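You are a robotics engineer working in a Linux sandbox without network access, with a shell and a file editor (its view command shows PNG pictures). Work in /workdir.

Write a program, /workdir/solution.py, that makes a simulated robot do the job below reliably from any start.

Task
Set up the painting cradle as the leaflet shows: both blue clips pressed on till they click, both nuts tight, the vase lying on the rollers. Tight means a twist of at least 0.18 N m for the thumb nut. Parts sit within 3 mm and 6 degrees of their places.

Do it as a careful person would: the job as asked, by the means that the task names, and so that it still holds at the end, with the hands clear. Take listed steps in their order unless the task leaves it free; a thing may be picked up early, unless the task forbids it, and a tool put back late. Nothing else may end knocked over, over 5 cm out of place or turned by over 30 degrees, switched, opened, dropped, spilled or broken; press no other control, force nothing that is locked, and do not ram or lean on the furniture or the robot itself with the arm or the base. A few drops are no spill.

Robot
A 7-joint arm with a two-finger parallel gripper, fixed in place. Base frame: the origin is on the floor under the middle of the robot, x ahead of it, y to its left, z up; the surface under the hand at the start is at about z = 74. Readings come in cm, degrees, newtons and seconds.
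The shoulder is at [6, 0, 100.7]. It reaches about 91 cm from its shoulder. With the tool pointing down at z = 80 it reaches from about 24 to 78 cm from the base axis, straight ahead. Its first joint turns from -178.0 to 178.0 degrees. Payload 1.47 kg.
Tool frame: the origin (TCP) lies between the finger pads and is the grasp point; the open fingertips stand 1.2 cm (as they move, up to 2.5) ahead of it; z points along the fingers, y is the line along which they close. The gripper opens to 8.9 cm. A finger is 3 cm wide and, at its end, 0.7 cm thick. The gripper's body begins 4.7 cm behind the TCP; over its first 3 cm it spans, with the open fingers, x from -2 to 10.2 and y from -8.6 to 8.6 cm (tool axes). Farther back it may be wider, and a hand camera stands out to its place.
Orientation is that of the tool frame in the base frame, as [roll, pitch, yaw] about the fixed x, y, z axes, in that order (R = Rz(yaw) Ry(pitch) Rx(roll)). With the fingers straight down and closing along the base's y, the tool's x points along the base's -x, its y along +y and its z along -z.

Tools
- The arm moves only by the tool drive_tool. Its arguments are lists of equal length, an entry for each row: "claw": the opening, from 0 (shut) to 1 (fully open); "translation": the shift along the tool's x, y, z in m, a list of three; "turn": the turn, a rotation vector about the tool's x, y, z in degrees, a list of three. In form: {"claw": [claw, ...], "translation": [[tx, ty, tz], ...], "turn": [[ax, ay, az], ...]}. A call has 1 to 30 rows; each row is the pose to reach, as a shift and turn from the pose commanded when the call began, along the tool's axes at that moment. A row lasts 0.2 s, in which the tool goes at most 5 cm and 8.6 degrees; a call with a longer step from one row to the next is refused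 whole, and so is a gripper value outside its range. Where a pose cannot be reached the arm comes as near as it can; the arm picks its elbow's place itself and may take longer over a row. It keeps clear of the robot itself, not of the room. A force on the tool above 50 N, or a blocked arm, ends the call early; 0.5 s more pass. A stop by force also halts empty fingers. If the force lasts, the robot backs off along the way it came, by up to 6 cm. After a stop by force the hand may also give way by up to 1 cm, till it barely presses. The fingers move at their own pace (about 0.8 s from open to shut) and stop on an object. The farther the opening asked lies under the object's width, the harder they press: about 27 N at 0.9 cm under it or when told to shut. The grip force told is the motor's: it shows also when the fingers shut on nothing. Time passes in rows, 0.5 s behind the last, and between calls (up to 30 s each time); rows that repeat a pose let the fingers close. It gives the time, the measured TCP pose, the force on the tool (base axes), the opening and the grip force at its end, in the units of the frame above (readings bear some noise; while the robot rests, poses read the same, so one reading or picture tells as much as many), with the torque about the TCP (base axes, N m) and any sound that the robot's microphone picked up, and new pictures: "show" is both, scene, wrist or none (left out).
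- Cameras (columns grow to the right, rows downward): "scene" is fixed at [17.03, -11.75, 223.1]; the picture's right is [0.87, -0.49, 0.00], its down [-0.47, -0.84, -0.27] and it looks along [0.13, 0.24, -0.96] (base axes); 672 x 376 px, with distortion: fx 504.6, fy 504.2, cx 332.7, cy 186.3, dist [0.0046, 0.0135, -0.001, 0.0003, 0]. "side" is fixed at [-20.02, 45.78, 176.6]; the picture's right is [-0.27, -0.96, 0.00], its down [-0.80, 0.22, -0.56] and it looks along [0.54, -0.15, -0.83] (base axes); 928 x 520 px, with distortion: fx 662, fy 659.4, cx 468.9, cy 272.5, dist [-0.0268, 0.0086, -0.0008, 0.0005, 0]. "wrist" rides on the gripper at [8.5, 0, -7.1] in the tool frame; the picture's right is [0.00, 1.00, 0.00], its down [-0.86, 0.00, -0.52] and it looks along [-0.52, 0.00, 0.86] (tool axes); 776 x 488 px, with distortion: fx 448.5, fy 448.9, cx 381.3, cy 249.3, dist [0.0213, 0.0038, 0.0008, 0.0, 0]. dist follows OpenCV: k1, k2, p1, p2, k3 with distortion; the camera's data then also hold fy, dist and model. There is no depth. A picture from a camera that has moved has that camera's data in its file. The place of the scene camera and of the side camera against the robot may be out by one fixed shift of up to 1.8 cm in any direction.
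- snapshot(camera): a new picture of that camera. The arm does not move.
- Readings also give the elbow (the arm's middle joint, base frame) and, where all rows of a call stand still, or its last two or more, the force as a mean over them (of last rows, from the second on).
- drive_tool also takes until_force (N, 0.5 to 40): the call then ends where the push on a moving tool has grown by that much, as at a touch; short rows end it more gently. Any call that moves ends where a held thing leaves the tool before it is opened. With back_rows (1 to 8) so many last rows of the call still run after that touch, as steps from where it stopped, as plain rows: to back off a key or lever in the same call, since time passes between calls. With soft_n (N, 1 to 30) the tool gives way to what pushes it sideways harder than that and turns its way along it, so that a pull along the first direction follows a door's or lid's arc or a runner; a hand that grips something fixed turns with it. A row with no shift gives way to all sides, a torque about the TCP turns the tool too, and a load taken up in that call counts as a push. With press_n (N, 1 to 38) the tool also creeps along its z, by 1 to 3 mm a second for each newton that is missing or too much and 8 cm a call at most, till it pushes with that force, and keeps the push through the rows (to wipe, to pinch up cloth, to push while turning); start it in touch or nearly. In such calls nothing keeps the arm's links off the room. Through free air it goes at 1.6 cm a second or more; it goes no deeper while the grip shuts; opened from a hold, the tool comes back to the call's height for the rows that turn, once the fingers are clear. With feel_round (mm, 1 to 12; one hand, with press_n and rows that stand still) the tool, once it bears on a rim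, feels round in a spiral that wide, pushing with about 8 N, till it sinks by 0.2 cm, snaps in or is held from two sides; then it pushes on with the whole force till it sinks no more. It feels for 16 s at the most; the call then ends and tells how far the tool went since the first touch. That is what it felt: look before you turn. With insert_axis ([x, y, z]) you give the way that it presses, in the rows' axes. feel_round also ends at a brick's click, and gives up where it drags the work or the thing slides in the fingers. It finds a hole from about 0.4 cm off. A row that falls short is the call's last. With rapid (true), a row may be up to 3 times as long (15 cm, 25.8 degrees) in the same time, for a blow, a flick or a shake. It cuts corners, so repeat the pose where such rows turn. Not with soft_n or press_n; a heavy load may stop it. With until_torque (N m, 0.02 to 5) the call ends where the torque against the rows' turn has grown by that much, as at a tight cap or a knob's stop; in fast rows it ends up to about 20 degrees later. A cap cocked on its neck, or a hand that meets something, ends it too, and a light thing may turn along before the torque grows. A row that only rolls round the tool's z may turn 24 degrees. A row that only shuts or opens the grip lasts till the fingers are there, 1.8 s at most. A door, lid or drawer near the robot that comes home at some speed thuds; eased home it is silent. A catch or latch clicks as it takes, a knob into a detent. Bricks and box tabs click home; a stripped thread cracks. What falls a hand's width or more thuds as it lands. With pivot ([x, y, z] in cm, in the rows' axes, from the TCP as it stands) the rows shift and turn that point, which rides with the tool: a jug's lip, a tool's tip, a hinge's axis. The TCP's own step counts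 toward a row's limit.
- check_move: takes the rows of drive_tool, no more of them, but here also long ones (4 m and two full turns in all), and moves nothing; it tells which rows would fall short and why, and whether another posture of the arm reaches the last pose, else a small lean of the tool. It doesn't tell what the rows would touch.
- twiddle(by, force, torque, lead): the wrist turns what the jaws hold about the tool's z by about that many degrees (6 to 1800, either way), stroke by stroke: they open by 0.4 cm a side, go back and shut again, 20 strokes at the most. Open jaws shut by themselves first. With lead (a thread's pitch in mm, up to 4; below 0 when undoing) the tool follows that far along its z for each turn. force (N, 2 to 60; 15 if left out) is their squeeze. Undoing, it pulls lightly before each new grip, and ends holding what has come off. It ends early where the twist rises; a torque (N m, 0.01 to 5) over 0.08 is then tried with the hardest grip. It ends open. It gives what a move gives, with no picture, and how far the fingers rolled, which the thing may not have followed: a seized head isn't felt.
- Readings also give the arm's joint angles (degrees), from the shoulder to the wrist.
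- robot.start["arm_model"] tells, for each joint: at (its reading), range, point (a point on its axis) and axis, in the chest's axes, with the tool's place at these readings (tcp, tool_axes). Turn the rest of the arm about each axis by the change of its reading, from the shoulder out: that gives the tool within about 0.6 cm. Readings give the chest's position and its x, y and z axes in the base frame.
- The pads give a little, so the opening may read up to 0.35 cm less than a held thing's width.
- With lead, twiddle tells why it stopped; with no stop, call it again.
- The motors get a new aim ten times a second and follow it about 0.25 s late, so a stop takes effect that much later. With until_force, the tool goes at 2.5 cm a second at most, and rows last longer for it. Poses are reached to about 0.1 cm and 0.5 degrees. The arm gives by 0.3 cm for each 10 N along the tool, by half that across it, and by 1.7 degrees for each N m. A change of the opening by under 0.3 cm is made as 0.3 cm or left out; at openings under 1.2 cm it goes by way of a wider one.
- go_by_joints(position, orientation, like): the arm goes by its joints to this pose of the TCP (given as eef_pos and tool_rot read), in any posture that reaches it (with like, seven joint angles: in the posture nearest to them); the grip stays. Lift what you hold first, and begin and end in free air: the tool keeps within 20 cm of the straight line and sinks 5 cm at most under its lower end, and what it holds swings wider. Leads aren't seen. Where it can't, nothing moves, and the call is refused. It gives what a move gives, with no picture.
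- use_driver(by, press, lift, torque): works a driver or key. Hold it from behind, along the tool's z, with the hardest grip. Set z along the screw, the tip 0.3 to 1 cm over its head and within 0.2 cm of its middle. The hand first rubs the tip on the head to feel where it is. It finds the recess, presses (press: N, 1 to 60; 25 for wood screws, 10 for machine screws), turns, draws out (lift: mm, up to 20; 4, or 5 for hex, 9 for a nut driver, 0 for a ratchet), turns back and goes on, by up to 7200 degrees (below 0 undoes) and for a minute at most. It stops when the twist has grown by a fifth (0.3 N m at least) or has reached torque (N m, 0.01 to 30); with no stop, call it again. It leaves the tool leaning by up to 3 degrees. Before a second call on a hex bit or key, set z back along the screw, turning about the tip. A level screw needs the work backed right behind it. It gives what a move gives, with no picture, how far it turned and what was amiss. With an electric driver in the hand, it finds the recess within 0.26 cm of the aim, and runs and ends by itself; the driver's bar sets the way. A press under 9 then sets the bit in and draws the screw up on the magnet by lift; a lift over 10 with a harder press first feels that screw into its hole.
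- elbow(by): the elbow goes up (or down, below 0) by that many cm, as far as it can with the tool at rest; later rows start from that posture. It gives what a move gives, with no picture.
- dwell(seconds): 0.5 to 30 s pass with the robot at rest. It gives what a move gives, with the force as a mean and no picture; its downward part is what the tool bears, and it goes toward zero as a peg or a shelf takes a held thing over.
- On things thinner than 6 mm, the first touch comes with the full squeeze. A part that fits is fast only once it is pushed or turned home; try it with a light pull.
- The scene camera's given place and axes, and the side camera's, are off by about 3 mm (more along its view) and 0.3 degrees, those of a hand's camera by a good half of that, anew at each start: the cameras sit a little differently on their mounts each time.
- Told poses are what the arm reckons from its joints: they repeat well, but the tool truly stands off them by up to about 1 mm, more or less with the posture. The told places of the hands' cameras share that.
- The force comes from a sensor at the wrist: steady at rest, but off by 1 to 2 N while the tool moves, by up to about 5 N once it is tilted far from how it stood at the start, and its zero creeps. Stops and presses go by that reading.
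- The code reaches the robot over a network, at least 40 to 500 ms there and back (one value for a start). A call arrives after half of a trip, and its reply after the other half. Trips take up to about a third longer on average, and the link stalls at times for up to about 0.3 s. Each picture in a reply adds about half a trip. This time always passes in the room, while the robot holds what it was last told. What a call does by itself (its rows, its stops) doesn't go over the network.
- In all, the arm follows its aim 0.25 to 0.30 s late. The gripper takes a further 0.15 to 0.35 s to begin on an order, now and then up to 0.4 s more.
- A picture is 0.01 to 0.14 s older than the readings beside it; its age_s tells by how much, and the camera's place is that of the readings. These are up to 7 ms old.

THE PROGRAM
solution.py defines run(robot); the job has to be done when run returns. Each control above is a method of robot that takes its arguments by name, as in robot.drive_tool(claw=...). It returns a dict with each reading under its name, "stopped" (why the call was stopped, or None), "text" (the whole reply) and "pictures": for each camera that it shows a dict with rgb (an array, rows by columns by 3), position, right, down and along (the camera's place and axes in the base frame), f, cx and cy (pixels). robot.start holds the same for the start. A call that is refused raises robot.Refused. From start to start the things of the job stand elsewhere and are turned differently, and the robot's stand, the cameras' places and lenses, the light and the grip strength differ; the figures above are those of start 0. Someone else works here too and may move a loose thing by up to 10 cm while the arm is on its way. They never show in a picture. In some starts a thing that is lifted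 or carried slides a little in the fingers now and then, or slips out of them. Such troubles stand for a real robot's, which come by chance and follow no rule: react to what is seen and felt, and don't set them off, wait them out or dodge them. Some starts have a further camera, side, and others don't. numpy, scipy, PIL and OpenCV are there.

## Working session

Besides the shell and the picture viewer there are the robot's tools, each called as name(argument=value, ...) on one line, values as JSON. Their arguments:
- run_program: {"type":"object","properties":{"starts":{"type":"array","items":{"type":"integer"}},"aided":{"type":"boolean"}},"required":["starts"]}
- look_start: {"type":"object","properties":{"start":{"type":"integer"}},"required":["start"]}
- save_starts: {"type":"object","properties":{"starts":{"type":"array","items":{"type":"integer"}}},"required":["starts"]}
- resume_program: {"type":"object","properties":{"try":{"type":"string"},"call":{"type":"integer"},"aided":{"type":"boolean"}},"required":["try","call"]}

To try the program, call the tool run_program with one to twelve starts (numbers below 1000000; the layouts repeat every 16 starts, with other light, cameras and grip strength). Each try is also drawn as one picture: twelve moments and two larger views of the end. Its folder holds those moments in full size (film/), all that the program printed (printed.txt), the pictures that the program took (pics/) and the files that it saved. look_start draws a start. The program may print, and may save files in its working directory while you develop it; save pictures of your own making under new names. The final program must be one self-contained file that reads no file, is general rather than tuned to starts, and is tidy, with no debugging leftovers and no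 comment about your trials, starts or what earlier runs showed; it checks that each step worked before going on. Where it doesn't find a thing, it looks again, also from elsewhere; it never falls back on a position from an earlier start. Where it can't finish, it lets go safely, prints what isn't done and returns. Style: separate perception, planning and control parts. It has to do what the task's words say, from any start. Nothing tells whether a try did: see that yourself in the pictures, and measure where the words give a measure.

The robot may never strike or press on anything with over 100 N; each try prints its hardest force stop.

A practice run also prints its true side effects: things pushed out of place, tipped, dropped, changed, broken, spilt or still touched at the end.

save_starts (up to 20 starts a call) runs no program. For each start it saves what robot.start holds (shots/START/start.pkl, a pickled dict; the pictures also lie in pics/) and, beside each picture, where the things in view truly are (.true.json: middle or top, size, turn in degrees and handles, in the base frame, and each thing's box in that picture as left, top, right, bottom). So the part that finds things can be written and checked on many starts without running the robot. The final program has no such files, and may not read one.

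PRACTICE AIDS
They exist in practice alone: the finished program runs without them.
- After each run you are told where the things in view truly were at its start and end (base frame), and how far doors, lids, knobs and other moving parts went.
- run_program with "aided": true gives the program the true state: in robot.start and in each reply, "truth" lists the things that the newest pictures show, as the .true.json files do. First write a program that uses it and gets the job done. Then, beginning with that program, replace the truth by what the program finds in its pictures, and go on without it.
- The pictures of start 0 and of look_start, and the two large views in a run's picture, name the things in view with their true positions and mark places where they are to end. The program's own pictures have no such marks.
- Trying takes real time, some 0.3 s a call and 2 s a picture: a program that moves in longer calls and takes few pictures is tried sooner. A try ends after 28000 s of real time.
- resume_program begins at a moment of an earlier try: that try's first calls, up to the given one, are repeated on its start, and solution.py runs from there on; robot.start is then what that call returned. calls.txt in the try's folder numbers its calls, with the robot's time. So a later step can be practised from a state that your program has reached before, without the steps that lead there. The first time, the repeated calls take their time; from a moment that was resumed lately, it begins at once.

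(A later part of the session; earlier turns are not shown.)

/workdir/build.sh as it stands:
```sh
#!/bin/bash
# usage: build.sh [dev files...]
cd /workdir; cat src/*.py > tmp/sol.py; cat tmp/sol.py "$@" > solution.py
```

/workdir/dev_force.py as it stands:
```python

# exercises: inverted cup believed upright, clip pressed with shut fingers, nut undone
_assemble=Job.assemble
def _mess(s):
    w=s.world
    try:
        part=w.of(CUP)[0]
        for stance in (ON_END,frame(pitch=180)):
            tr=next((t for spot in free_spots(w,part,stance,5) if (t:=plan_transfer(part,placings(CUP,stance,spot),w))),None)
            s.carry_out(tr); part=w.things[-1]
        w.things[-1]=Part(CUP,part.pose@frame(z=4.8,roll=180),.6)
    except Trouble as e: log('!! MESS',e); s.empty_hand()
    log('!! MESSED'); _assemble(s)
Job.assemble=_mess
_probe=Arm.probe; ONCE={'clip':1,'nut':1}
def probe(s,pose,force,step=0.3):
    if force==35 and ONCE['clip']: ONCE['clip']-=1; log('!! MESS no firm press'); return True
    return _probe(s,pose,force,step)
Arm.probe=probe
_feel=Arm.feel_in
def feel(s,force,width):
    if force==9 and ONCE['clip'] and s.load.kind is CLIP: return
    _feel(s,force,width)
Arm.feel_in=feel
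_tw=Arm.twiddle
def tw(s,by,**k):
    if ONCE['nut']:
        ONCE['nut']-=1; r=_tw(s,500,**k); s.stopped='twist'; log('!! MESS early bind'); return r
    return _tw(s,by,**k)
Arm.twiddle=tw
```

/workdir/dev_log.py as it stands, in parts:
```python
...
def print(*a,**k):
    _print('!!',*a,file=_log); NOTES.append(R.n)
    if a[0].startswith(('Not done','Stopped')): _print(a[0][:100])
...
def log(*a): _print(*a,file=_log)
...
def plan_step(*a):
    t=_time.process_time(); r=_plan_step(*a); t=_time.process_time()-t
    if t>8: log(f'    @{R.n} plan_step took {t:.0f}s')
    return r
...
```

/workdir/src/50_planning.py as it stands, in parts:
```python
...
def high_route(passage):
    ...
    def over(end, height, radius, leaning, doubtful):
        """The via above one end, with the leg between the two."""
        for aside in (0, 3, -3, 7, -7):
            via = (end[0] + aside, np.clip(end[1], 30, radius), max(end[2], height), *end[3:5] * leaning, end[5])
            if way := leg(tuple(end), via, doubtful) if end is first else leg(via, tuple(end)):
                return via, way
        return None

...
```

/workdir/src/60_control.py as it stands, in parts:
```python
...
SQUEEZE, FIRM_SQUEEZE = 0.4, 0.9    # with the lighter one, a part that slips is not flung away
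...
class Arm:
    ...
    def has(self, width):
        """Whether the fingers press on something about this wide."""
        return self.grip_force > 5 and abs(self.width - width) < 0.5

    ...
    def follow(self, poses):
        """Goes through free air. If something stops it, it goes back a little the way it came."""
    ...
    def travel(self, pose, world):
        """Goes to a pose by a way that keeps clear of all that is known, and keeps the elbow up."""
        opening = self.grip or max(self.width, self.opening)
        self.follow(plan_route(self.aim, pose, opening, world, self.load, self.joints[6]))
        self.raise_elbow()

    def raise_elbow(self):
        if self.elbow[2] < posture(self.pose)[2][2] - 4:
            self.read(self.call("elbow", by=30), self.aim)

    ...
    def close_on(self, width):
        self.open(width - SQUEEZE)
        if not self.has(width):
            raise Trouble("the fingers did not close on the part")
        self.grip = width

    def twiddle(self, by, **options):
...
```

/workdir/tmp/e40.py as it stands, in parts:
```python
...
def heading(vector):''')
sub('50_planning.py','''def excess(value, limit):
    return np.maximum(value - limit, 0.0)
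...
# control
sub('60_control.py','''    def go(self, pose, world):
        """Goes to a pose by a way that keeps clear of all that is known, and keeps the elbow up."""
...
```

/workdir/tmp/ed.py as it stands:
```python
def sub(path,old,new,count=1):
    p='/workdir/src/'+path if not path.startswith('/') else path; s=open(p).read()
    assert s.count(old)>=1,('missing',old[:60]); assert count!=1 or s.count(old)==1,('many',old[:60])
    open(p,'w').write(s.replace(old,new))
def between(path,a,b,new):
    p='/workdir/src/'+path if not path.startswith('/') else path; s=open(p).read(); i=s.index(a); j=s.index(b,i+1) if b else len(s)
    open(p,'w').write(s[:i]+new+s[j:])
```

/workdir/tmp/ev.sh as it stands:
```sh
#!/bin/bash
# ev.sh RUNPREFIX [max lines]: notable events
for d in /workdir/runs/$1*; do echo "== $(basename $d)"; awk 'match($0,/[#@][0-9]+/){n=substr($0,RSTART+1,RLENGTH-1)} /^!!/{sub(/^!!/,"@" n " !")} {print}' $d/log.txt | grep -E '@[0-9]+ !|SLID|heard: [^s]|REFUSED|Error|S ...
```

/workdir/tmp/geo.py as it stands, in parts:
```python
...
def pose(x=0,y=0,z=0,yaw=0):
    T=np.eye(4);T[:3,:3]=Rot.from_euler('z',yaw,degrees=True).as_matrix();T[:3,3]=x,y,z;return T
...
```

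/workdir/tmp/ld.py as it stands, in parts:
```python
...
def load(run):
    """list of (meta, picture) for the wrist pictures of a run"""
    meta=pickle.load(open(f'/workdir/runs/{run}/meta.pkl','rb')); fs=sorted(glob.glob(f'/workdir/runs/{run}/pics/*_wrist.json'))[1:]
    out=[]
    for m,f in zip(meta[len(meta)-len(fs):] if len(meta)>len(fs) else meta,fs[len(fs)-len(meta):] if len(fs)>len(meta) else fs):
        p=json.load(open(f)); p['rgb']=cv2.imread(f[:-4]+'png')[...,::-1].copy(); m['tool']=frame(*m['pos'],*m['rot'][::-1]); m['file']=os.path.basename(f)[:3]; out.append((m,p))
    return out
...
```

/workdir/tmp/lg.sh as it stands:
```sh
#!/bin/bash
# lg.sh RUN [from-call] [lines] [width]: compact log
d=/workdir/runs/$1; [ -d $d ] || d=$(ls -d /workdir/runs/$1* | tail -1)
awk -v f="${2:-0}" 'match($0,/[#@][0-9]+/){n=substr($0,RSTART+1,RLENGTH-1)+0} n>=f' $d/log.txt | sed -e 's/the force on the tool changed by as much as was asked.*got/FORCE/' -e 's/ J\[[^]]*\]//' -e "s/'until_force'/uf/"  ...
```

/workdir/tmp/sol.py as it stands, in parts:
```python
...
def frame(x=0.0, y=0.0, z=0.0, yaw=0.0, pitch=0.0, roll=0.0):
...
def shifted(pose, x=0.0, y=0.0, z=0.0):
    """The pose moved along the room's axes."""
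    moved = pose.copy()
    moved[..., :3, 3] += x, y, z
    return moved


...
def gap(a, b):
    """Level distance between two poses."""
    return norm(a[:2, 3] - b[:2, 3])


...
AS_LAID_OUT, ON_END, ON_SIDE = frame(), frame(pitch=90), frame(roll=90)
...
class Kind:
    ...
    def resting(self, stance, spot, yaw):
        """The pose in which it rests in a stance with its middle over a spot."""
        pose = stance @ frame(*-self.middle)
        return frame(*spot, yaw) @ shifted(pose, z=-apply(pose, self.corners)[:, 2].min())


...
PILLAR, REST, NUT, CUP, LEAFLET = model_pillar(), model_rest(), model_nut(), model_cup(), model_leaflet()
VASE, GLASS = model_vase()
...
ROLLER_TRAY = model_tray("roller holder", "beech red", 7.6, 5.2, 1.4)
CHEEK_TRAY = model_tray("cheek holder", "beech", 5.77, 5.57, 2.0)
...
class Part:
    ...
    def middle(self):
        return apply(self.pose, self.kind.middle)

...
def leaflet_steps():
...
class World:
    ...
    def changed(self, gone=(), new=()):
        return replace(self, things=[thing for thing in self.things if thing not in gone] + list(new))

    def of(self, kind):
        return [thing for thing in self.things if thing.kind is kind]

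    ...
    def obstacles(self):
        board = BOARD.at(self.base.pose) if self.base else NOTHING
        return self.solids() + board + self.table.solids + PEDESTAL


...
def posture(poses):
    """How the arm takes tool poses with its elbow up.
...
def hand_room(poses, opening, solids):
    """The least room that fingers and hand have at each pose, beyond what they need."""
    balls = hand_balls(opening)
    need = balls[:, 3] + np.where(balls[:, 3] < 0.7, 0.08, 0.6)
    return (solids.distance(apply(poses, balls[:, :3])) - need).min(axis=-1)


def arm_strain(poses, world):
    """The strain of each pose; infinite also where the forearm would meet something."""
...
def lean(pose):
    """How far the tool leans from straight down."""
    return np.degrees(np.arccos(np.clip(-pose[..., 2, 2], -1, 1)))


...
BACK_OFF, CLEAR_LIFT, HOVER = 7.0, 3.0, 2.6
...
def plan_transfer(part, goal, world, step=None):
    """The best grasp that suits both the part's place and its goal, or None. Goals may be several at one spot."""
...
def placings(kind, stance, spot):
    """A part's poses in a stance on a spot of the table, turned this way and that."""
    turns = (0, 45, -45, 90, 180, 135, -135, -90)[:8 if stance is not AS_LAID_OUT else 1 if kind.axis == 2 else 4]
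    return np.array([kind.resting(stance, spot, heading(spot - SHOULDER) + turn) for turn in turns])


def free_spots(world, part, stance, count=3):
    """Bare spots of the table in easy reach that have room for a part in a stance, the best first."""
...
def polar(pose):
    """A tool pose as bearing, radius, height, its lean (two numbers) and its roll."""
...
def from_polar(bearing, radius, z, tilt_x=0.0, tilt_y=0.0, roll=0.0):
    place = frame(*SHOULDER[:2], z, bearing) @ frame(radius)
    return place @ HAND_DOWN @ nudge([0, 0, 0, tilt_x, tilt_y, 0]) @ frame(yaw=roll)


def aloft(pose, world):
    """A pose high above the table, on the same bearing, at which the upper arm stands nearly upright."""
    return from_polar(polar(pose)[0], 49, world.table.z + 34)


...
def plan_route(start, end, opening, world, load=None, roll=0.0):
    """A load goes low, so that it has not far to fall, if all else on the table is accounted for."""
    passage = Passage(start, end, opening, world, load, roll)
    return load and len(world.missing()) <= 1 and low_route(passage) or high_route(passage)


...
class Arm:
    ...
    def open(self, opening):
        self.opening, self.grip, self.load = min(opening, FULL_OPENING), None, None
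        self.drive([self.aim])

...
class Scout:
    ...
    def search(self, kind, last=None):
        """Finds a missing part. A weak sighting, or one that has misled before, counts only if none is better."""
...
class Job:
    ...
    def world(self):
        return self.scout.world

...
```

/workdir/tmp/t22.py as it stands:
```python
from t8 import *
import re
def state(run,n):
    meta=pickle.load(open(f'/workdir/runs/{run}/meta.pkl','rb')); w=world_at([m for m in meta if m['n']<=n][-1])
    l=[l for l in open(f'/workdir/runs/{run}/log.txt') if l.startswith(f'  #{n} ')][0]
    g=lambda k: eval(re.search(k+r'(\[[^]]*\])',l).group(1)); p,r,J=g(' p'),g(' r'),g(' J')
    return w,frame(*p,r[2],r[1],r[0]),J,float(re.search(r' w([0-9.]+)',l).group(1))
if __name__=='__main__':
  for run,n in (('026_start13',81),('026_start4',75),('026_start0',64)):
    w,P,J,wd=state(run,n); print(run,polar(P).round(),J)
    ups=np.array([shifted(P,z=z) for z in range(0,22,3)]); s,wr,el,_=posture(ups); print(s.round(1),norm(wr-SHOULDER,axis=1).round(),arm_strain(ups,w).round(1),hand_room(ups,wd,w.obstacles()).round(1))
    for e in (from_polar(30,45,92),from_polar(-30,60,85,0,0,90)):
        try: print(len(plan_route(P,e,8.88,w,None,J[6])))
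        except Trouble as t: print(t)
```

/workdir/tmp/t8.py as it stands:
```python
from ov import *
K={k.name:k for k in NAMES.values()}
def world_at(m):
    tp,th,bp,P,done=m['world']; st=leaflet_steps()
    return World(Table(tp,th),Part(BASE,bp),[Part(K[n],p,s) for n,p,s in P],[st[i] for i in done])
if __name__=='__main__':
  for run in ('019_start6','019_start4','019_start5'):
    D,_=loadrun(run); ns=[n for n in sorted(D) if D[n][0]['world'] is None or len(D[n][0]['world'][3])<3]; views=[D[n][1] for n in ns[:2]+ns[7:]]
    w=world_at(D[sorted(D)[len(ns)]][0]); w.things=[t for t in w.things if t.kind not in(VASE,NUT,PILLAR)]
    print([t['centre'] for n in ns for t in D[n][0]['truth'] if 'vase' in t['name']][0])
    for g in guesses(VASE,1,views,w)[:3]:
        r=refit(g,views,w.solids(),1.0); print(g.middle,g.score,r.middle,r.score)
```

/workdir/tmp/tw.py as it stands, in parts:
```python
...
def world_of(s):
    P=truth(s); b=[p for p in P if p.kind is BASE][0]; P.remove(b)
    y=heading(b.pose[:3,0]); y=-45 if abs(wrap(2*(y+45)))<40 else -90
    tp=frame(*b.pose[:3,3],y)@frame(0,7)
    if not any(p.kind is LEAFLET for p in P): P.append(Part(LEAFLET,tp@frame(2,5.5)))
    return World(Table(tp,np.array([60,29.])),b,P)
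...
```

```bash
cd /workdir; tmp/ev.sh 028 14; tmp/lg.sh 028_start44 0 2000 210 | grep -A14 'early bind' | grep -v '^  #.*elbow'; tmp/lg.sh 028_start44 0 2000 210 | grep -B2 -A14 'no firm'; grep -h -B1 -A1 go_by runs/028*/log.txt | sed 's/ F\[[^]]*\]//' | cut -c1-200 | head -12
```

```text
== 028_start36
@48 ! MESS the part has left the fingers|@50 ! MESSED|@61 6s FOUND cup [ 32.75 -38.61 75.81] mytilt90 s0.72 err[0.05 0.09 0.01] 0.0 tilt90|@88 INHAND cheek off[-0.19 0.06 0.17] tilt1 SLID|@104 INHAND cheek off[-0.27 0.03 1.33] tilt8 SLID|@170 INHAND clip off[-0.17 0.08 0.17] tilt0 SLID|@173 ! MESS no firm press|@180 press RESULT True|@191 INHAND clip off[-0.14 0.09 0.2 ] tilt0 SLID|@225 INHAND pillar off[ 0.02 -0.01 0.27] tilt0 SLID|@257 ! MESS early bind|@258 tighten RESULT False|@260 ! nut is not fast|@260 ! a view is left out: no free way for the arm
== 028_start44
@48 ! MESS the fingers did not close on the part|@48 ! MESSED|@58 6s FOUND cup [ 68.17 -16.38 76.48] mytilt0 s0.82 err[-0.03 -0.08 0.08] -0.0 tilt0|@173 ! MESS no firm press|@181 press RESULT True|@262 ! MESS early bind|@263 tighten RESULT False|@265 ! nut is not fast|@265 ! a view is left out: no free way for the arm|@265 ! nut: the camera does not get to see enough|@265 ! a view is left out: no free way for the arm|@265 ! nut: the camera does not get to see enough|@265 ! a view is left out: no free way for the arm|@265 ! nut: the camera does not get to see enough
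!! MESS early bind
  #263 twidd 0 {'by': -860.0,'lead': -1.0} t636 p[50.71,12.94,87.05] r[-179.6,-0.2,-150.0] F[0.1,0.1,-0.3] w2.52 g22.8 fingers rolled: -620.0 | strokes: 4 | stopped: it has come off its thread and is still held
    @263 tighten RESULT False
  #264 d1  t637 p[50.71,12.94,87.05] r[-179.6,-0.2,-150.0] F[0.2,0.1,0.0] w3.96 g0.1 
  #265 d6  t638 p[50.72,13.02,93.97] r[-179.6,-0.1,-150.0] F[0.2,0.2,-0.4] w3.96 g0.0 
! put @265 Trouble: the thumb nut is not fast
!! thumb nut: the thumb nut is not fast
> search @265 thumb nut thumb nut
> look_for @265 thumb nut [50.8 12.9 84. ] thumb nut
!! a view is left out: no free way for the arm
!! a view is left out: no free way for the arm
!! a view is left out: no free way for the arm
!! a view is left out: no free way for the arm
!! a view is left out: no free way for the arm
! look_for @265 Trouble: the camera does not get to see enough
    @172 insert SHORT [0.11 0.03 0.1 ] True
  #173 d1  t388 p[59.19,9.53,83.5] r[-179.9,-0.1,-0.1] F[0.3,0.0,0.6] w1.92 g17.7 
!! MESS no firm press
  #174 d1  t390 p[59.11,9.54,83.49] r[-179.9,-0.1,-0.1] F[0.7,0.3,-0.1] w3.36 g0.0 
  #175 d6  t391 p[59.13,9.53,90.46] r[-179.9,-0.1,-0.1] F[0.4,0.1,0.1] w3.36 g0.1 
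> press @175 keeper clip
  #176 d1  t393 p[59.13,9.53,90.46] r[-179.9,-0.1,-0.1] F[0.4,0.4,0.1] w0.0 g18.2 
  #177 d7  t395 p[59.09,9.43,87.08] r[-179.9,-0.1,-0.1] F[0.3,0.1,-0.1] w0.0 g19.3 
  #178 d12 {uf: 6} t398 p[59.23,9.4,84.13] r[-179.9,-0.1,-0.1] F[0.4,0.2,0.7] w0.0 g18.9 stopped in row 12: FORCE
  #179 d16 {uf: 30} t402 p[59.25,9.39,84.01] r[-180.0,-0.1,0.0] F[-9.2,-2.3,25.6] w0.0 g17.4 heard: snap
  #180 d7  t404 p[59.08,9.38,87.63] r[-179.9,-0.1,0.0] F[0.4,0.4,-0.4] w0.0 g18.8 
  #181 d1  t405 p[59.12,9.43,89.02] r[179.8,0.4,-0.6] F[0.8,0.0,-0.2] w0.0 g18.3 
    @181 press RESULT True
> take @181 keeper clip cost1.6 lean0/0 open4.6/3.4
  #182 d14  t408 p[60.32,28.5,90.54] r[-180.0,0.3,71.8] F[0.4,0.1,-0.1] w4.6 g0.1 
  #183 d13  t411 p[57.12,42.0,84.5] r[-179.8,-0.2,119.7] F[0.3,0.3,0.1] w4.6 g0.1 
    @184 sight keeper clip s0.98 n133 d[ 0.04  0.05 -0.    0.    0.   -0.24] err[ 0.04 -0.02  0.06] -0.1 tilt0
```

```bash
cd /workdir; sed -n '/> take @4/,/MESSED/p' runs/028_start44/log.txt | sed -e 's/the force on the tool changed by as much as was asked.*got/FORCE/' | cut -c1-190 | head -30; sed -n '/> take @4/,/MESSED/p' runs/028_start36/log.txt | cut -c1-230 | tail -8; grep -h '#265 ' runs/028_start44/log.txt; grep -h '#260 ' runs/028_start36/log.txt; cd tmp; cat > t24.py <<'E'
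from t22 import *
w,P,J,wd=state('028_start44',265); print(polar(P))
A=aloft(P,w); print(polar(A),posture(A),arm_strain(A,w),arm_strain(P,w))
for e in (A,from_polar(0,45,100)):
  try: print(len(plan_route(P,e,8.88,w,None,J[6])))
  except Trouble as t: print(t)
E
python t24.py
```

```text
> take @41 brush cup cost1.6 lean35/55 open6.2/5.0
  #42 drive 24  t93 p[60.71,-26.14,85.1] r[179.9,34.8,-96.1] F[0.3,-0.1,-0.1] w6.19 g0.1 J[-45,49,13,68,20,82,56] 
    @43 sight brush cup s0.87 n123 d[ 0.07  0.13 -0.    0.   -0.    0.  ] err[-0.03  0.07  0.06] -0.0 tilt0
  #44 drive 2  t94 p[60.83,-25.48,84.41] r[179.9,34.8,-96.1] F[0.4,0.2,0.1] w6.19 g0.1 J[-44,49,13,70,20,80,55] 
  #45 drive 21 {'until_force': 8} t99 p[61.23,-21.99,79.49] r[179.9,34.8,-96.1] F[0.5,0.2,0.0] w6.19 g0.0 J[-42,49,14,78,22,71,54] 
  #46 drive 1  t101 p[61.23,-22.01,79.48] r[180.0,35.0,-96.0] F[0.6,0.1,-0.2] w3.19 g0.0 J[-42,49,14,78,22,71,54] 
  #47 drive 1  t102 p[61.23,-22.01,79.48] r[180.0,35.0,-96.0] F[0.6,0.2,-0.2] w6.19 g0.0 J[-42,49,14,78,22,71,54] 
  #48 drive 6  t104 p[60.66,-26.16,85.18] r[-179.9,35.0,-96.0] F[0.1,0.3,-0.4] w6.19 g0.0 J[-44,49,13,68,21,82,55] 
! take @48 Trouble: the fingers did not close on the part
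!! MESS the fingers did not close on the part
!! MESSED
  #47 drive 7 {'until_force': 15} t101 p[40.11,-31.62,82.55] r[180.0,34.9,-42.0] F[0.6,-1.1,-0.9] w3.48 g5.2 J[-36,38,-9,88,4,89,-4] 
> set_down @47 brush cup cost1.9 lean35/55 open6.2/5.0
  #48 drive 18  t105 p[33.81,-38.09,79.93] r[179.6,-54.9,-53.7] F[0.3,1.8,0.8] w3.48 g5.0 J[-70,33,18,156,5,-64,-11] 
! set_down @48 Slipped: the part has left the fingers
!! MESS the part has left the fingers
  #49 drive 1  t106 p[33.81,-38.09,79.93] r[179.6,-54.9,-53.7] F[-0.1,1.8,0.9] w4.96 g0.1 J[-70,33,18,156,5,-64,-11] 
  #50 drive 3  t107 p[33.78,-38.11,84.94] r[179.6,-54.9,-53.6] F[0.0,1.6,1.1] w4.96 g0.1 J[-72,19,19,161,5,-54,-8] 
!! MESSED
  #265 drive 6  t638 p[50.72,13.02,93.97] r[-179.6,-0.1,-150.0] F[0.2,0.2,-0.4] w3.96 g0.0 J[-66,33,94,118,-36,68,-167] 
  #260 drive 6  t631 p[40.86,8.08,93.95] r[-179.6,0.1,170.0] F[-0.1,0.2,-0.3] w3.97 g0.1 J[26,-20,-12,142,-5,58,-152] 
[ 16.233  46.577  93.97   -0.412  -0.002 166.232]
[ 16.233  49.    108.059   0.     -0.      0.   ] (array(0.), array([ 45.75 ,  11.573, 132.739]), array([ 12.15 ,   1.791, 129.773]), np.False_) 2.3225154141253203e-08 inf
no free way for the arm
no free way for the arm
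```

```bash
cd /workdir/tmp; export OMP_NUM_THREADS=1 OPENBLAS_NUM_THREADS=1; cat > t32.py <<'E'
import re,glob,collections,numpy as np
D=collections.defaultdict(list)
for f in sorted(glob.glob('/workdir/runs/02[6-9]*/log.txt')+glob.glob('/workdir/runs/03*/log.txt')):
    kind=None
    for l in open(f):
        m=re.match(r'> (put|set_down) @\d+ (\w+ ?\w*) cost',l)
        if m: kind=m.group(2); continue
        if kind and l.startswith('  #') and ' drive' in l:
            w,g=map(float,re.search(r' w([\d.]+) g([\d.]+)',l).groups()); D[kind].append((w,g)); kind=None
for k,v in D.items(): print(k,' '.join(f'{w:.2f}/{g:.0f}' for w,g in sorted(v,key=lambda x:x[1])[:9]),'max',max(g for w,g in v))
E
python t32.py
```

```text
brush cup 3.48/5 3.47/16 3.47/17 3.57/17 3.47/17 3.60/17 3.48/18 3.55/18 3.60/18 max 18.8
thumb nut 2.59/15 2.52/15 2.52/16 2.60/16 2.52/16 2.52/16 2.59/16 2.52/16 2.52/16 max 19.4
drip pan 5.40/16 5.40/16 5.40/17 5.40/17 5.40/18 5.40/19 5.40/19 5.39/19 max 18.9
slotted cheek 0.79/0 1.19/6 1.20/16 5.80/16 1.20/17 1.20/17 1.21/17 1.20/17 1.21/18 max 19.9
rubber roller 2.76/9 2.76/9 2.81/9 2.76/9 2.81/10 2.81/10 2.81/11 2.81/12 2.79/13 max 16.6
keeper clip 7.24/0 1.96/17 1.92/18 1.96/18 1.93/18 1.92/18 7.60/18 7.60/18 1.93/18 max 20.0
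rest pillar 2.16/16 2.12/16 2.20/16 2.21/17 2.12/17 2.16/18 2.21/18 2.21/18 2.21/19 max 19.6
hand rest 2.81/17 2.81/18 2.81/18 2.81/18 2.81/19 2.79/19 max 19.1
vase 4.56/0 4.52/0 4.91/15 4.99/16 4.96/16 4.99/16 4.84/16 4.92/17 4.96/17 max 18.2
```

```bash
cd /workdir; sed -n '/> take @4/,/MESSED/p' runs/028_start36/log.txt | cut -c1-150 | head -9; grep -h -B3 -A3 'w1.19 g6\.\|w1.19 g5\.' runs/02[6-8]*/log.txt | cut -c1-150 | head -12
cd tmp; cat > e41.py <<'E'
from ed import *
sub('60_control.py','self.grip_force > 5 and','self.grip_force > 2 and')
sub('50_planning.py','''            via = (end[0] + aside, np.clip(end[1], 30, radius), max(end[2], height), *end[3:5] * leaning, end[5])
''','''            via = (end[0] + aside, np.clip(end[1], 30, radius), max(end[2], height), *end[3:5] * leaning,
                   np.clip(end[5], -150, 150))
''')
sub('60_control.py','''        self.follow(plan_route(self.aim, pose, opening, world, self.load, self.joints[6]))
        self.raise_elbow()
''','''        try:
            route = plan_route(self.aim, pose, opening, world, self.load, self.joints[6])
        except Trouble:
            if self.aim[2, 3] > world.table.z + 28:
                raise
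            self.probe(shifted(self.aim, z=6), 8)
            route = plan_route(self.aim, pose, opening, world, self.load, self.joints[6])
        self.follow(route)
        self.raise_elbow()
''')
E
python e41.py; cd ..; ./build.sh dev_log.py dev_force.py; cd tmp; python t24.py
```

```text
> take @41 brush cup cost1.9 lean35/55 open6.2/5.0
  #42 drive 16  t92 p[43.14,-34.32,85.24] r[-180.0,34.8,-42.0] F[0.4,-0.9,-0.7] w6.21 g0.1 J[-37,45,-8,72,4,99,-4] 
    @43 sight brush cup s0.71 n128 d[-0.09  0.01 -0.    0.    0.    0.  ] err[ 0.11 -0.    0.13] -0.0 tilt0
  #44 drive 2  t93 p[42.64,-33.91,84.42] r[-180.0,34.8,-42.0] F[0.3,-0.8,-0.5] w6.21 g0.1 J[-37,44,-9,75,4,97,-4] 
  #45 drive 20 {'until_force': 8} t98 p[40.06,-31.56,79.45] r[180.0,34.9,-42.0] F[0.4,-0.9,-0.5] w6.21 g0.0 J[-36,40,-9,89,4,86,-4] 
  #46 drive 1  t99 p[40.09,-31.6,79.48] r[180.0,34.9,-42.0] F[0.1,-0.9,-0.4] w3.48 g5.3 J[-36,40,-9,89,4,86,-4] 
  #47 drive 7 {'until_force': 15} t101 p[40.11,-31.62,82.55] r[180.0,34.9,-42.0] F[0.6,-1.1,-0.9] w3.48 g5.2 J[-36,38,-9,88,4,89,-4] 
> set_down @47 brush cup cost1.9 lean35/55 open6.2/5.0
  #48 drive 18  t105 p[33.81,-38.09,79.93] r[179.6,-54.9,-53.7] F[0.3,1.8,0.8] w3.48 g5.0 J[-70,33,18,156,5,-64,-11] 
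  #81 drive 2  t180 p[67.68,25.08,86.78] r[-179.9,-4.7,18.7] F[0.0,0.2,0.1] w3.8 g0.1 J[28,41,-8,77,6,58,0] 
  #82 drive 20 {'until_force': 8} t184 p[68.21,25.29,80.82] r[-179.8,-5.2,18.7] F[0.2,0.1,0.0] w3.8 g0.0 J[27,46,-7,78,6,51,0] 
    @83 sight slotted cheek s0.66 n310 d[-0.02 -0.04 -0.    0.   -0.   -0.09] err[0.09 0.13 0.13] -0.3 tilt0
  #84 drive 1  t190 p[68.2,25.29,80.82] r[-179.8,-5.2,18.7] F[0.1,0.1,0.1] w1.19 g6.4 J[27,46,-7,78,6,51,0] 
    @85 take slotted cheek s0.62 n206 d[-0.03  0.04  0.   -0.    0.   -0.  ] err[0.16 0.17 0.13] -0.3 tilt1
  #86 drive 7 {'until_force': 15} t192 p[68.2,25.24,83.83] r[-179.9,-5.2,18.7] F[0.1,0.2,-0.6] w1.19 g6.6 J[27,43,-7,77,6,54,0] 
> put @86 slotted cheek cost0.3 lean5/5 open3.8/2.6
  #87 drive 22  t197 p[49.21,4.52,84.67] r[-180.0,-5.0,0.4] F[0.2,0.4,-0.3] w1.19 g6.4 J[24,1,-18,139,0,35,6] 
    @88 INHAND slotted cheek off[-0.19  0.06  0.17] tilt1 SLID
    @88 sight_base cradle base s0.86 n500 d[ 0.07 -0.06  0.   -0.    0.    0.15] err[0.14 0.04 0.18] 0.4 tilt0
  #89 drive 2  t198 p[49.2,4.53,84.65] r[-180.0,-5.0,0.4] F[0.4,0.4,-0.2] w1.19 g6.8 J[24,1,-18,139,0,35,6] 
  #90 drive 15 {'until_force': 8} t202 p[49.28,4.55,80.88] r[180.0,-5.4,0.4] F[0.9,0.0,-0.7] w1.19 g7.0 J[23,7,-17,141,3,28,4] stopped in row 15: the 
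[ 16.233  46.577  93.97   -0.412  -0.002 166.232]
[ 16.233  49.    108.059   0.     -0.      0.   ] (array(0.), array([ 45.75 ,  11.573, 132.739]), array([ 12.15 ,   1.791, 129.773]), np.False_) 2.3225154141253203e-08 inf
38
40
```

```bash
cd /workdir; for r in 028_start36 028_start44; do grep -A1 -E '^> (put|set_down)' runs/$r/log.txt | grep -oE '^> (put|set_down) @[0-9]+ [a-z]+ [a-z]*| w[0-9.]+ g[0-9.]+' | paste - - | sed 's/^> [a-z_]* @[0-9]* [a-z]* //' | paste -sd'|'; done; python - <<'E'
import pickle
s=pickle.load(open('/workdir/shots/0/start.pkl','rb')); print({k:(v if not hasattr(v,'keys') else '...') for k,v in s.items() if k!='text'})
E
```

```text
cup	 w3.48 g5.0|pan	 w5.39 g18.9|cheek	 w1.19 g6.4|cheek	 w1.19 g19.9|roller	 w2.81 g11.5|roller	 w2.81 g11.4|clip	 w1.91 g20.0|clip	 w1.91 g20.0|pillar	 w2.2 g19.1|pillar	 w2.15 g19.3|rest	 w2.81 g19.0|nut	 w2.61 g19.4
pan	 w5.4 g18.1|cheek	 w1.2 g17.9|cheek	 w1.2 g18.3|roller	 w2.81 g13.2|roller	 w2.76 g13.3|clip	 w1.96 g17.6|clip	 w1.96 g17.4|pillar	 w2.21 g17.5|pillar	 w2.21 g17.9|rest	 w2.81 g17.9|nut	 w2.56 g18.4
{'stopped': None, 'time_s': 0.0, 'eef_pos': [44.98, -1.45, 102.77], 'tool_rot': [-179.9, 0.1, -180.0], 'contact_force': [0.0, 0.0, 0.0], 'ft_torque': [0.0, 0.0, 0.0], 'gripper_width': 8.88, 'gripper_force': 0.0, 'joint angles': [79.6, -46.8, -59.0, 121.6, -38.8, 87.8, -147.3], 'elbow': [6.9, -19.98, 122.7], 'chest position': [-0.01, -0.01, 100.7], 'chest axes': [[1.0, 0.0002, 0.0], [-0.0002, 1.0, 0.0], [0.0, 0.0, 1.0]], 'pictures': '...', 'arm_model': '...'}
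```

```bash
cd /workdir/tmp; cat > e42.py <<'E'
from ed import *
sub('60_control.py','''        self.open(width - SQUEEZE)
        if not self.has(width):
''','''        self.open(width - SQUEEZE)
        if self.grip_force < 8:
            self.open(width - SQUEEZE - 0.3)
        if not self.has(width):
''')
E
python e42.py; cd ..; ./build.sh dev_log.py dev_force.py
```

```text
(no output)
```

run_program(starts=[60,35], aided=true)

```text
start 60: the program ran to its end; ended at 121 s after 53 calls; force stops 0; side effects: none; picture: runs/029_start60/film.png
truly, at the start (base frame, cm): cradle base middle [57.0, 2.0, 79.0], turned -90.0 degrees; drip pan middle [59.9, -42.2, 74.9], turned -5.0 degrees; slotted cheek middle [72.0, 34.0, 78.0], turned -85.0 degrees; rubber roller middle [54.3, 27.2, 76.2], turned -94.0 degrees; rest pillar middle [43.9, -20.7, 76.9], turned -3.0 degrees; slotted cheek middle [72.5, 28.0, 78.0], turned -85.0 degrees; rubber roller middle [51.3, 55.4, 75.4], turned 158.0 degrees; rest pillar middle [48.2, -29.6, 76.9], turned -30.0 degrees; hand rest middle [44.5, 5.8, 74.6], turned -92.0 degrees; brush cup middle [61.3, -21.0, 76.4], turned -72.0 degrees; half painted vase middle [74.0, -33.4, 80.0], turned -54.0 degrees; keeper clip middle [57.0, 42.1, 74.9], turned -150.0 degrees; thumb nut middle [69.0, -9.7, 74.9], turned 72.0 degrees; keeper clip middle [45.8, 40.6, 74.9], turned 107.0 degrees; thumb nut middle [52.9, -31.7, 74.9], turned 5.0 degrees; roller holder middle [57.1, 27.1, 74.7], turned -94.0 degrees
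truly, at the end (base frame, cm): cradle base middle [57.0, 2.0, 79.0], turned -90.0 degrees; drip pan middle [59.9, -42.2, 74.9], turned -5.0 degrees; slotted cheek middle [72.0, 34.0, 78.0], turned -85.0 degrees; rubber roller middle [54.3, 27.2, 76.2], turned -94.0 degrees; rest pillar middle [43.9, -20.7, 76.9], turned -3.0 degrees; slotted cheek middle [72.5, 28.0, 78.0], turned -85.0 degrees; rubber roller middle [51.3, 55.4, 75.4], turned 158.0 degrees; rest pillar middle [48.2, -29.6, 76.9], turned -30.0 degrees; hand rest middle [44.5, 5.8, 74.6], turned -92.0 degrees; brush cup middle [45.8, -39.5, 75.8], turned -135.0 degrees; half painted vase middle [74.0, -33.4, 80.0], turned -54.0 degrees; keeper clip middle [57.0, 42.1, 74.9], turned -150.0 degrees; thumb nut middle [69.0, -9.7, 74.9], turned 72.0 degrees; keeper clip middle [45.8, 40.6, 74.9], turned 107.0 degrees; thumb nut middle [52.9, -31.7, 74.9], turned 5.0 degrees
AttributeError: 'NoneType' object has no attribute 'part'
notes []

start 35: the program ran to its end; ended at 1492 s after 441 calls; force stops 0; side effects: none; picture: runs/029_start35/film.png
truly, at the start (base frame, cm): cradle base middle [31.7, 43.0, 79.0], turned 133.0 degrees; drip pan middle [71.7, 16.3, 74.9], turned -129.0 degrees; slotted cheek middle [31.1, 81.5, 78.0], turned -45.0 degrees; rubber roller middle [11.2, 59.4, 76.2], turned -45.0 degrees; rest pillar middle [54.9, 23.2, 76.9], turned 173.0 degrees; slotted cheek middle [35.4, 77.3, 78.0], turned -45.0 degrees; rubber roller middle [15.2, 63.4, 76.2], turned -45.0 degrees; rest pillar middle [40.9, 25.3, 76.9], turned -147.0 degrees; hand rest middle [16.4, 34.7, 74.6], turned 150.0 degrees; brush cup middle [47.2, 20.6, 76.4], turned 87.0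 degrees; half painted vase middle [67.0, 31.8, 80.0], turned -56.0 degrees; keeper clip middle [-6.5, 63.8, 74.9], turned 114.0 degrees; thumb nut middle [52.9, 10.3, 74.9], turned -162.0 degrees; keeper clip middle [0.8, 47.9, 74.9], turned -152.0 degrees; thumb nut middle [55.1, -3.1, 74.9], turned 51.0 degrees; leaflet middle [50.3, 53.9, 87.3], turned -45.0 degrees
truly, at the end (base frame, cm): cradle base middle [31.7, 43.0, 79.0], turned 133.0 degrees; drip pan middle [30.2, 41.5, 75.9], turned -47.0 degrees; slotted cheek middle [25.0, 47.0, 78.2], turned 133.0 degrees; rubber roller middle [31.8, 43.0, 79.6], turned -47.0 degrees; rest pillar middle [43.7, 39.2, 78.9], turned 170.0 degrees; slotted cheek middle [35.2, 36.0, 78.2], turned 133.0 degrees; rubber roller middle [28.5, 40.1, 79.6], turned -47.0 degrees; rest pillar middle [28.8, 55.2, 78.9], turned -95.0 degrees; hand rest middle [36.2, 47.2, 82.4], turned 133.0 degrees; brush cup middle [20.6, 49.1, 77.4], turned 37.0 degrees; half painted vase middle [30.2, 41.4, 82.7], turned 44.0 degrees; keeper clip middle [25.0, 47.0, 80.7], turned 133.0 degrees; thumb nut middle [28.7, 55.3, 83.9], turned -124.0 degrees; keeper clip middle [35.2, 36.0, 80.7], turned 134.0 degrees; thumb nut middle [43.7, 39.1, 83.9], turned -165.0 degrees; leaflet middle [50.3, 53.9, 87.3], turned -45.0 degrees
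notes [138, 355, 441]
```

```bash
cd /workdir; tmp/ev.sh 029 24; grep -h -B1 -A1 go_by runs/029*/log.txt | sed 's/ F\[[^]]*\]//' | cut -c1-170 | head -12; grep -h 'fit_in_place vase\|INHAND brush' runs/029*/log.txt | cut -c1-130
```

```text
== 029_start35
@58 ! MESS no free way for the arm|@58 ! MESSED|@95 INHAND cheek off[-0.1 -0.01 0.77] tilt2 SLID|heard: thud | stopped in row 4: the held thing left the tool|@138 ! cheek: the part has left the fingers|@150 18s FOUND cheek [22.65 48.22 76.63] mytilt90 s0.77 err[-0.05 -0.08 0.03] -67.8 tilt90|@161 21s FOUND hand rest [16.4 34.67 74.68] mytilt0 s0.86 confirmed err[ 0. -0.03 0.08] 0.5 tilt0|@266 ! MESS no firm press|@273 press RESULT True|@352 ! MESS early bind|@353 tighten RESULT False|@355 ! nut is not fast|@366 5s FOUND nut [43.69 39.08 84.57] mytilt0 s0.93 err[-0.01 -0.02 0.07] -0.0 tilt0
== 029_start60
AttributeError: 'NoneType' object has no attribute 'part'
  #20 drive 10  t44 p[31.17,42.04,107.97] r[-179.8,-0.1,59.1] w8.88 g0.2 J[-74,-3,131,96,3,82,-2] 
  #21 go_by 0  t48 p[31.08,42.07,107.95] r[-179.7,-0.1,59.0] w8.88 g0.1 J[50,2,9,96,0,82,0] 
  #22 drive 10  t51 p[29.83,39.83,95.5] r[179.5,-31.1,60.0] w8.88 g0.0 J[52,-16,8,149,6,16,-5] 
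    @410 INHAND brush cup off[0.05 0.02 0.05] tilt0 
    @440 fit_in_place vase s0.69 n251 d[ 0.12 -0.05  0.   -0.   -0.    0.  ] err[-0.03 -0.01  0.1 ] -0.0 tilt90
    @440 fit_in_place vase s0.63 n253 d[ 0.15 -0.07  0.01 -4.56  3.63  0.49] err[-0.01 -0.03  0.11] 0.0 tilt90
```

```bash
cd /workdir; export OMP_NUM_THREADS=1 OPENBLAS_NUM_THREADS=1; tmp/lg.sh 029_start35 43 26 150 | grep -v elbow; cat tmp/t13.py | head -40
```

```text
  #44 d13  t96 p[56.4,9.72,107.45] r[-179.9,-31.3,11.0] F[0.2,0.3,-0.3] w8.88 g0.1 
    @45 find cheek holder [([33.3, 79.3, 75.1], 0.91)]
    @45 find slotted cheek [([35.3, 77.1, 78.1], 0.78), ([31.1, 81.4, 78.1], 0.74)]
    @45 find roller holder [([13.2, 61.3, 74.8], 0.87)]
    @45 find rubber roller [([11.2, 59.4, 76.3], 0.95), ([15.3, 63.2, 76.3], 0.93)]
    @45 find hand rest [([16.5, 34.7, 74.7], 0.99)]
    @45 find brush cup [([47.3, 20.6, 76.5], 0.7)]
    @45 find drip pan [([71.6, 16.2, 75.0], 0.86)]
    @45 find keeper clip [([-6.4, 63.8, 75.0], 0.87), ([0.9, 47.9, 75.0], 0.77)]
    @45 find vase [([67.0, 31.7, 80.1], 0.72)]
    @45 find thumb nut [([52.9, 10.2, 75.0], 1.0), ([55.1, -3.2, 75.0], 1.0)]
    @45 find rest pillar [([40.9, 25.2, 77.0], 1.0), ([55.0, 23.1, 77.0], 0.99)]
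> take @45 brush cup cost2.4 lean50/40 open6.2/5.0
  #46 d26  t113 p[42.39,15.66,83.82] r[-180.0,-50.0,45.1] F[0.3,0.0,-0.3] w6.2 g0.2 
    @47 sight brush cup s0.86 n109 d[-0.09  0.03 -0.    0.   -0.   -0.  ] err[-0.01  0.01  0.08] -0.0 tilt0
  #48 d2  t114 p[42.73,16.2,83.15] r[-180.0,-50.0,45.1] F[0.1,-0.1,-0.2] w6.2 g0.1 
  #49 d21 {uf: 8} t119 p[46.03,19.45,79.33] r[179.9,-50.0,45.1] F[0.4,-0.1,0.0] w6.2 g0.0 
    @50 sight brush cup s1.00 n110 d[-0.02 -0.03  0.    0.   -0.   -0.  ] err[-0.02 -0.02  0.08] -0.0 tilt0
  #51 d1  t121 p[46.08,19.49,79.3] r[179.9,-50.0,45.1] F[0.0,0.0,-0.3] w3.52 g18.6 
    @52 take brush cup s1.00 n77 d[-0.01 -0.03  0.    0.   -0.   -0.  ] err[-0.01 -0.02  0.08] -0.0 tilt0
  #53 d6 {uf: 15} t124 p[46.0,19.52,82.33] r[-180.0,-50.0,45.1] F[0.3,0.3,-0.3] w3.52 g18.4 
> set_down @53 brush cup cost2.4 lean50/40 open6.2/5.0
  #54 d23  t129 p[46.06,11.79,80.46] r[180.0,40.0,16.4] F[0.3,-0.4,-0.6] w3.52 g18.0 
  #55 d19 {uf: 5} t134 p[45.99,11.81,77.36] r[180.0,40.1,16.4] F[0.2,-0.2,0.4] w3.52 g18.2 stopped in row 19: FORCE
  #56 d1  t135 p[45.99,11.81,77.36] r[180.0,40.1,16.4] F[0.5,-0.3,-0.4] w5.04 g0.2 
  #57 d6  t137 p[50.33,13.1,82.71] r[180.0,40.1,16.4] F[0.4,-0.3,-0.6] w5.04 g0.1 
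from dd import *
import os
C=pickle.load(open('cases.pkl','rb')); cv2.setNumThreads(1)
def one(i):
    c=C[i]; V,w=get(c); k=K[c['kind']]; t0=time.time(); n=k.name.split()[-1]
    if not os.path.exists(f'found/{i}.pkl'): return f'{i} nofile'
    _,pose,sc=pickle.load(open(f'found/{i}.pkl','rb')); p=Part(k,pose,sc)
    w.things=[t for t in w.things if t.kind is not k]+[p]; st=[s for s in leaflet_steps() if s.kind is k and not any(np.allclose(s.place,d.place) for d in w.done)][0]; out=[]
    for _ in range(5):
        tr=plan_step(st,w)
        if tr is None: out.append('NONE'); break
        if isinstance(tr,Shove):
            out.append(f'SHOVE{tr.shift[:2].round()}l{lean(tr.start):.0f}'); w.things.remove(tr.part); w.things.append(Part(k,shifted(tr.part.pose,*tr.shift))); continue
        out.append(f"{'' if tr.part.kind is k else tr.part.kind.name}{lean(tr.source@tr.grasp):.0f}/{lean(tr.goal@tr.grasp):.0f}c{tr.cost:.1f}")
        if tr.step: break
        w.things.remove(tr.part); f=Part(tr.part.kind,tr.goal); f=f.corners[:,2].min()-w.table.z; out[-1]+=f"f{f:.1f}"*int(f>.2); w.things.append(Part(tr.part.kind,shifted(tr.goal,z=-f)))
    return f"{i} {n} t{c['t']['tilt']} {' '.join(out)} {time.time()-t0:.0f}s"
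if __name__=='__main__':
    import os
    from multiprocessing import Pool
    print(' | '.join(Pool(2).imap(one,[int(a) for a in sys.argv[1:]] or range(len(C)))))
```

```bash
cd /workdir/tmp; export OMP_NUM_THREADS=1 OPENBLAS_NUM_THREADS=1; ./lg.sh 029_start35 57 8 150; cat > t24.py <<'E'
from t22 import *
w,P,J,wd=state('029_start35',57); print(polar(P).round(1),J)
cup=w.of(CUP); 
c=Part(CUP,CUP.resting(ON_END,[47.2,12.2,74.08],16.4)); print([ (t.kind.name,t.middle.round(0)) for t in w.things if gap(t.pose,P)<20])
for yaw in (16.4,196.4):
  w2=w.changed(gone=cup,new=[Part(CUP,CUP.resting(ON_END,[45.0,11.5,74.08],yaw))]); part=w2.of(CUP)[0]
  tr=next((t for spot in free_spots(w2,part,frame(pitch=180),5) if (t:=plan_transfer(part,placings(CUP,frame(pitch=180),spot),w2))),None)
  if not tr: print('none'); continue
  e=tr.source@tr.grasp@frame(z=-BACK_OFF); print(polar(e).round(1),arm_strain(e,w2),posture(e)[3],hand_room(e,tr.opening,w2.obstacles()))
  try: print(len(plan_route(P,e,tr.opening,w2,None,J[6])))
  except Trouble as t:
    print(t); ups=np.array([shifted(e,z=z) for z in range(0,25,3)]); print(posture(ups)[0].round(1),arm_strain(ups,w2).round(1),hand_room(ups,tr.opening,w2.obstacles()).round(1))
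E
python t24.py
```

```text
  #57 d6  t137 p[50.33,13.1,82.71] r[180.0,40.1,16.4] F[0.4,-0.3,-0.6] w5.04 g0.1 
> take @57 brush cup cost7.1 lean50/45 open6.2/5.0
  #58 d21 {uf: 8} t143 p[50.3,13.13,88.68] r[180.0,40.1,16.4] F[0.5,-0.2,-0.6] w6.24 g0.0 
! take @58 Trouble: no free way for the arm
!! MESS no free way for the arm
!! MESSED
> take @58 drip pan cost1.9 lean0/0 open8.0/6.8
  #59 d19  t149 p[71.6,16.22,84.39] r[180.0,0.0,50.6] F[0.1,0.1,-0.2] w8.04 g0.1 
[ 16.5  46.2  82.7   0.  -40.1   0.1] [44, 50, -40, 81, 22, 100, -16]
[('thumb nut', array([53., 10., 75.])), ('thumb nut', array([55., -3., 75.])), ('rest pillar', array([41., 25., 77.])), ('rest pillar', array([55., 23., 77.]))]
[ 20.8  33.1  81.5 -20.3  54.8  -8.2] 1.2154183503345726 True 0.7960065841674808
no free way for the arm
[1.2 inf inf inf inf inf inf inf 1.9] [1.2 inf inf inf inf inf inf inf 1.9] [0.8 0.8 0.8 0.8 0.8 0.8 1.9 3.6 5.4]
[ 16.4  45.3  83.6   0.  -30.    0. ] 3.349189089312896e-05 False 4.319805450439453
10
```

```bash
cd /workdir/tmp; export OMP_NUM_THREADS=1 OPENBLAS_NUM_THREADS=1; cat > t33.py <<'E'
from tw import *
from multiprocessing import Pool
def one(s):
    w=world_of(s); st=leaflet_steps(); w.done=st[:12]; k=CUP
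    w.things=[t for t in w.things if t.kind in (VASE,LEAFLET,ROLLER_TRAY,CHEEK_TRAY)]+[Part(CUP,w.base.pose@st[12].place@frame(z=4.8,roll=180))]; out=[]; t0=time.time()
    for _ in range(5):
        tr=plan_step(st[12],w)
        if tr is None: out.append('NONE'); break
        if isinstance(tr,Shove): out.append('SHOVE'); break
        out.append(f"{'' if tr.part.kind is k else tr.part.kind.name}{lean(tr.source@tr.grasp):.0f}/{lean(tr.goal@tr.grasp):.0f}c{tr.cost:.1f}")
        if tr.step: break
        w.things.remove(tr.part); w.things.append(Part(tr.part.kind,tr.goal))
    return f"{s} {' '.join(out)} {time.time()-t0:.0f}s"
print(' | '.join(Pool(2).imap(one,[0,1,2,3,4,5,6,8,10,13])))
E
python t33.py; cd ..; ./build.sh dev_log.py
```

```text
0 50/40c3.9 23/70c3.4 0/0c0.3 11s | 1 50/40c3.9 25/65c1.9 0/0c0.3 10s | 2 45/45c5.1 40/50c3.7 0/0c0.4 12s | 3 35/55c3.9 25/65c0.9 0/0c0.4 11s | 4 35/55c4.4 50/40c2.7 10s | 5 50/40c4.0 20/70c3.0 0/0c0.3 11s | 6 35/55c4.6 26/65c2.2 0/0c0.4 12s | 8 50/40c4.0 34/65c3.7 0/0c0.3 11s | 10 35/55c4.6 21/70c3.3 0/0c0.4 11s | 13 40/50c4.2 45/45c3.2 8s
```

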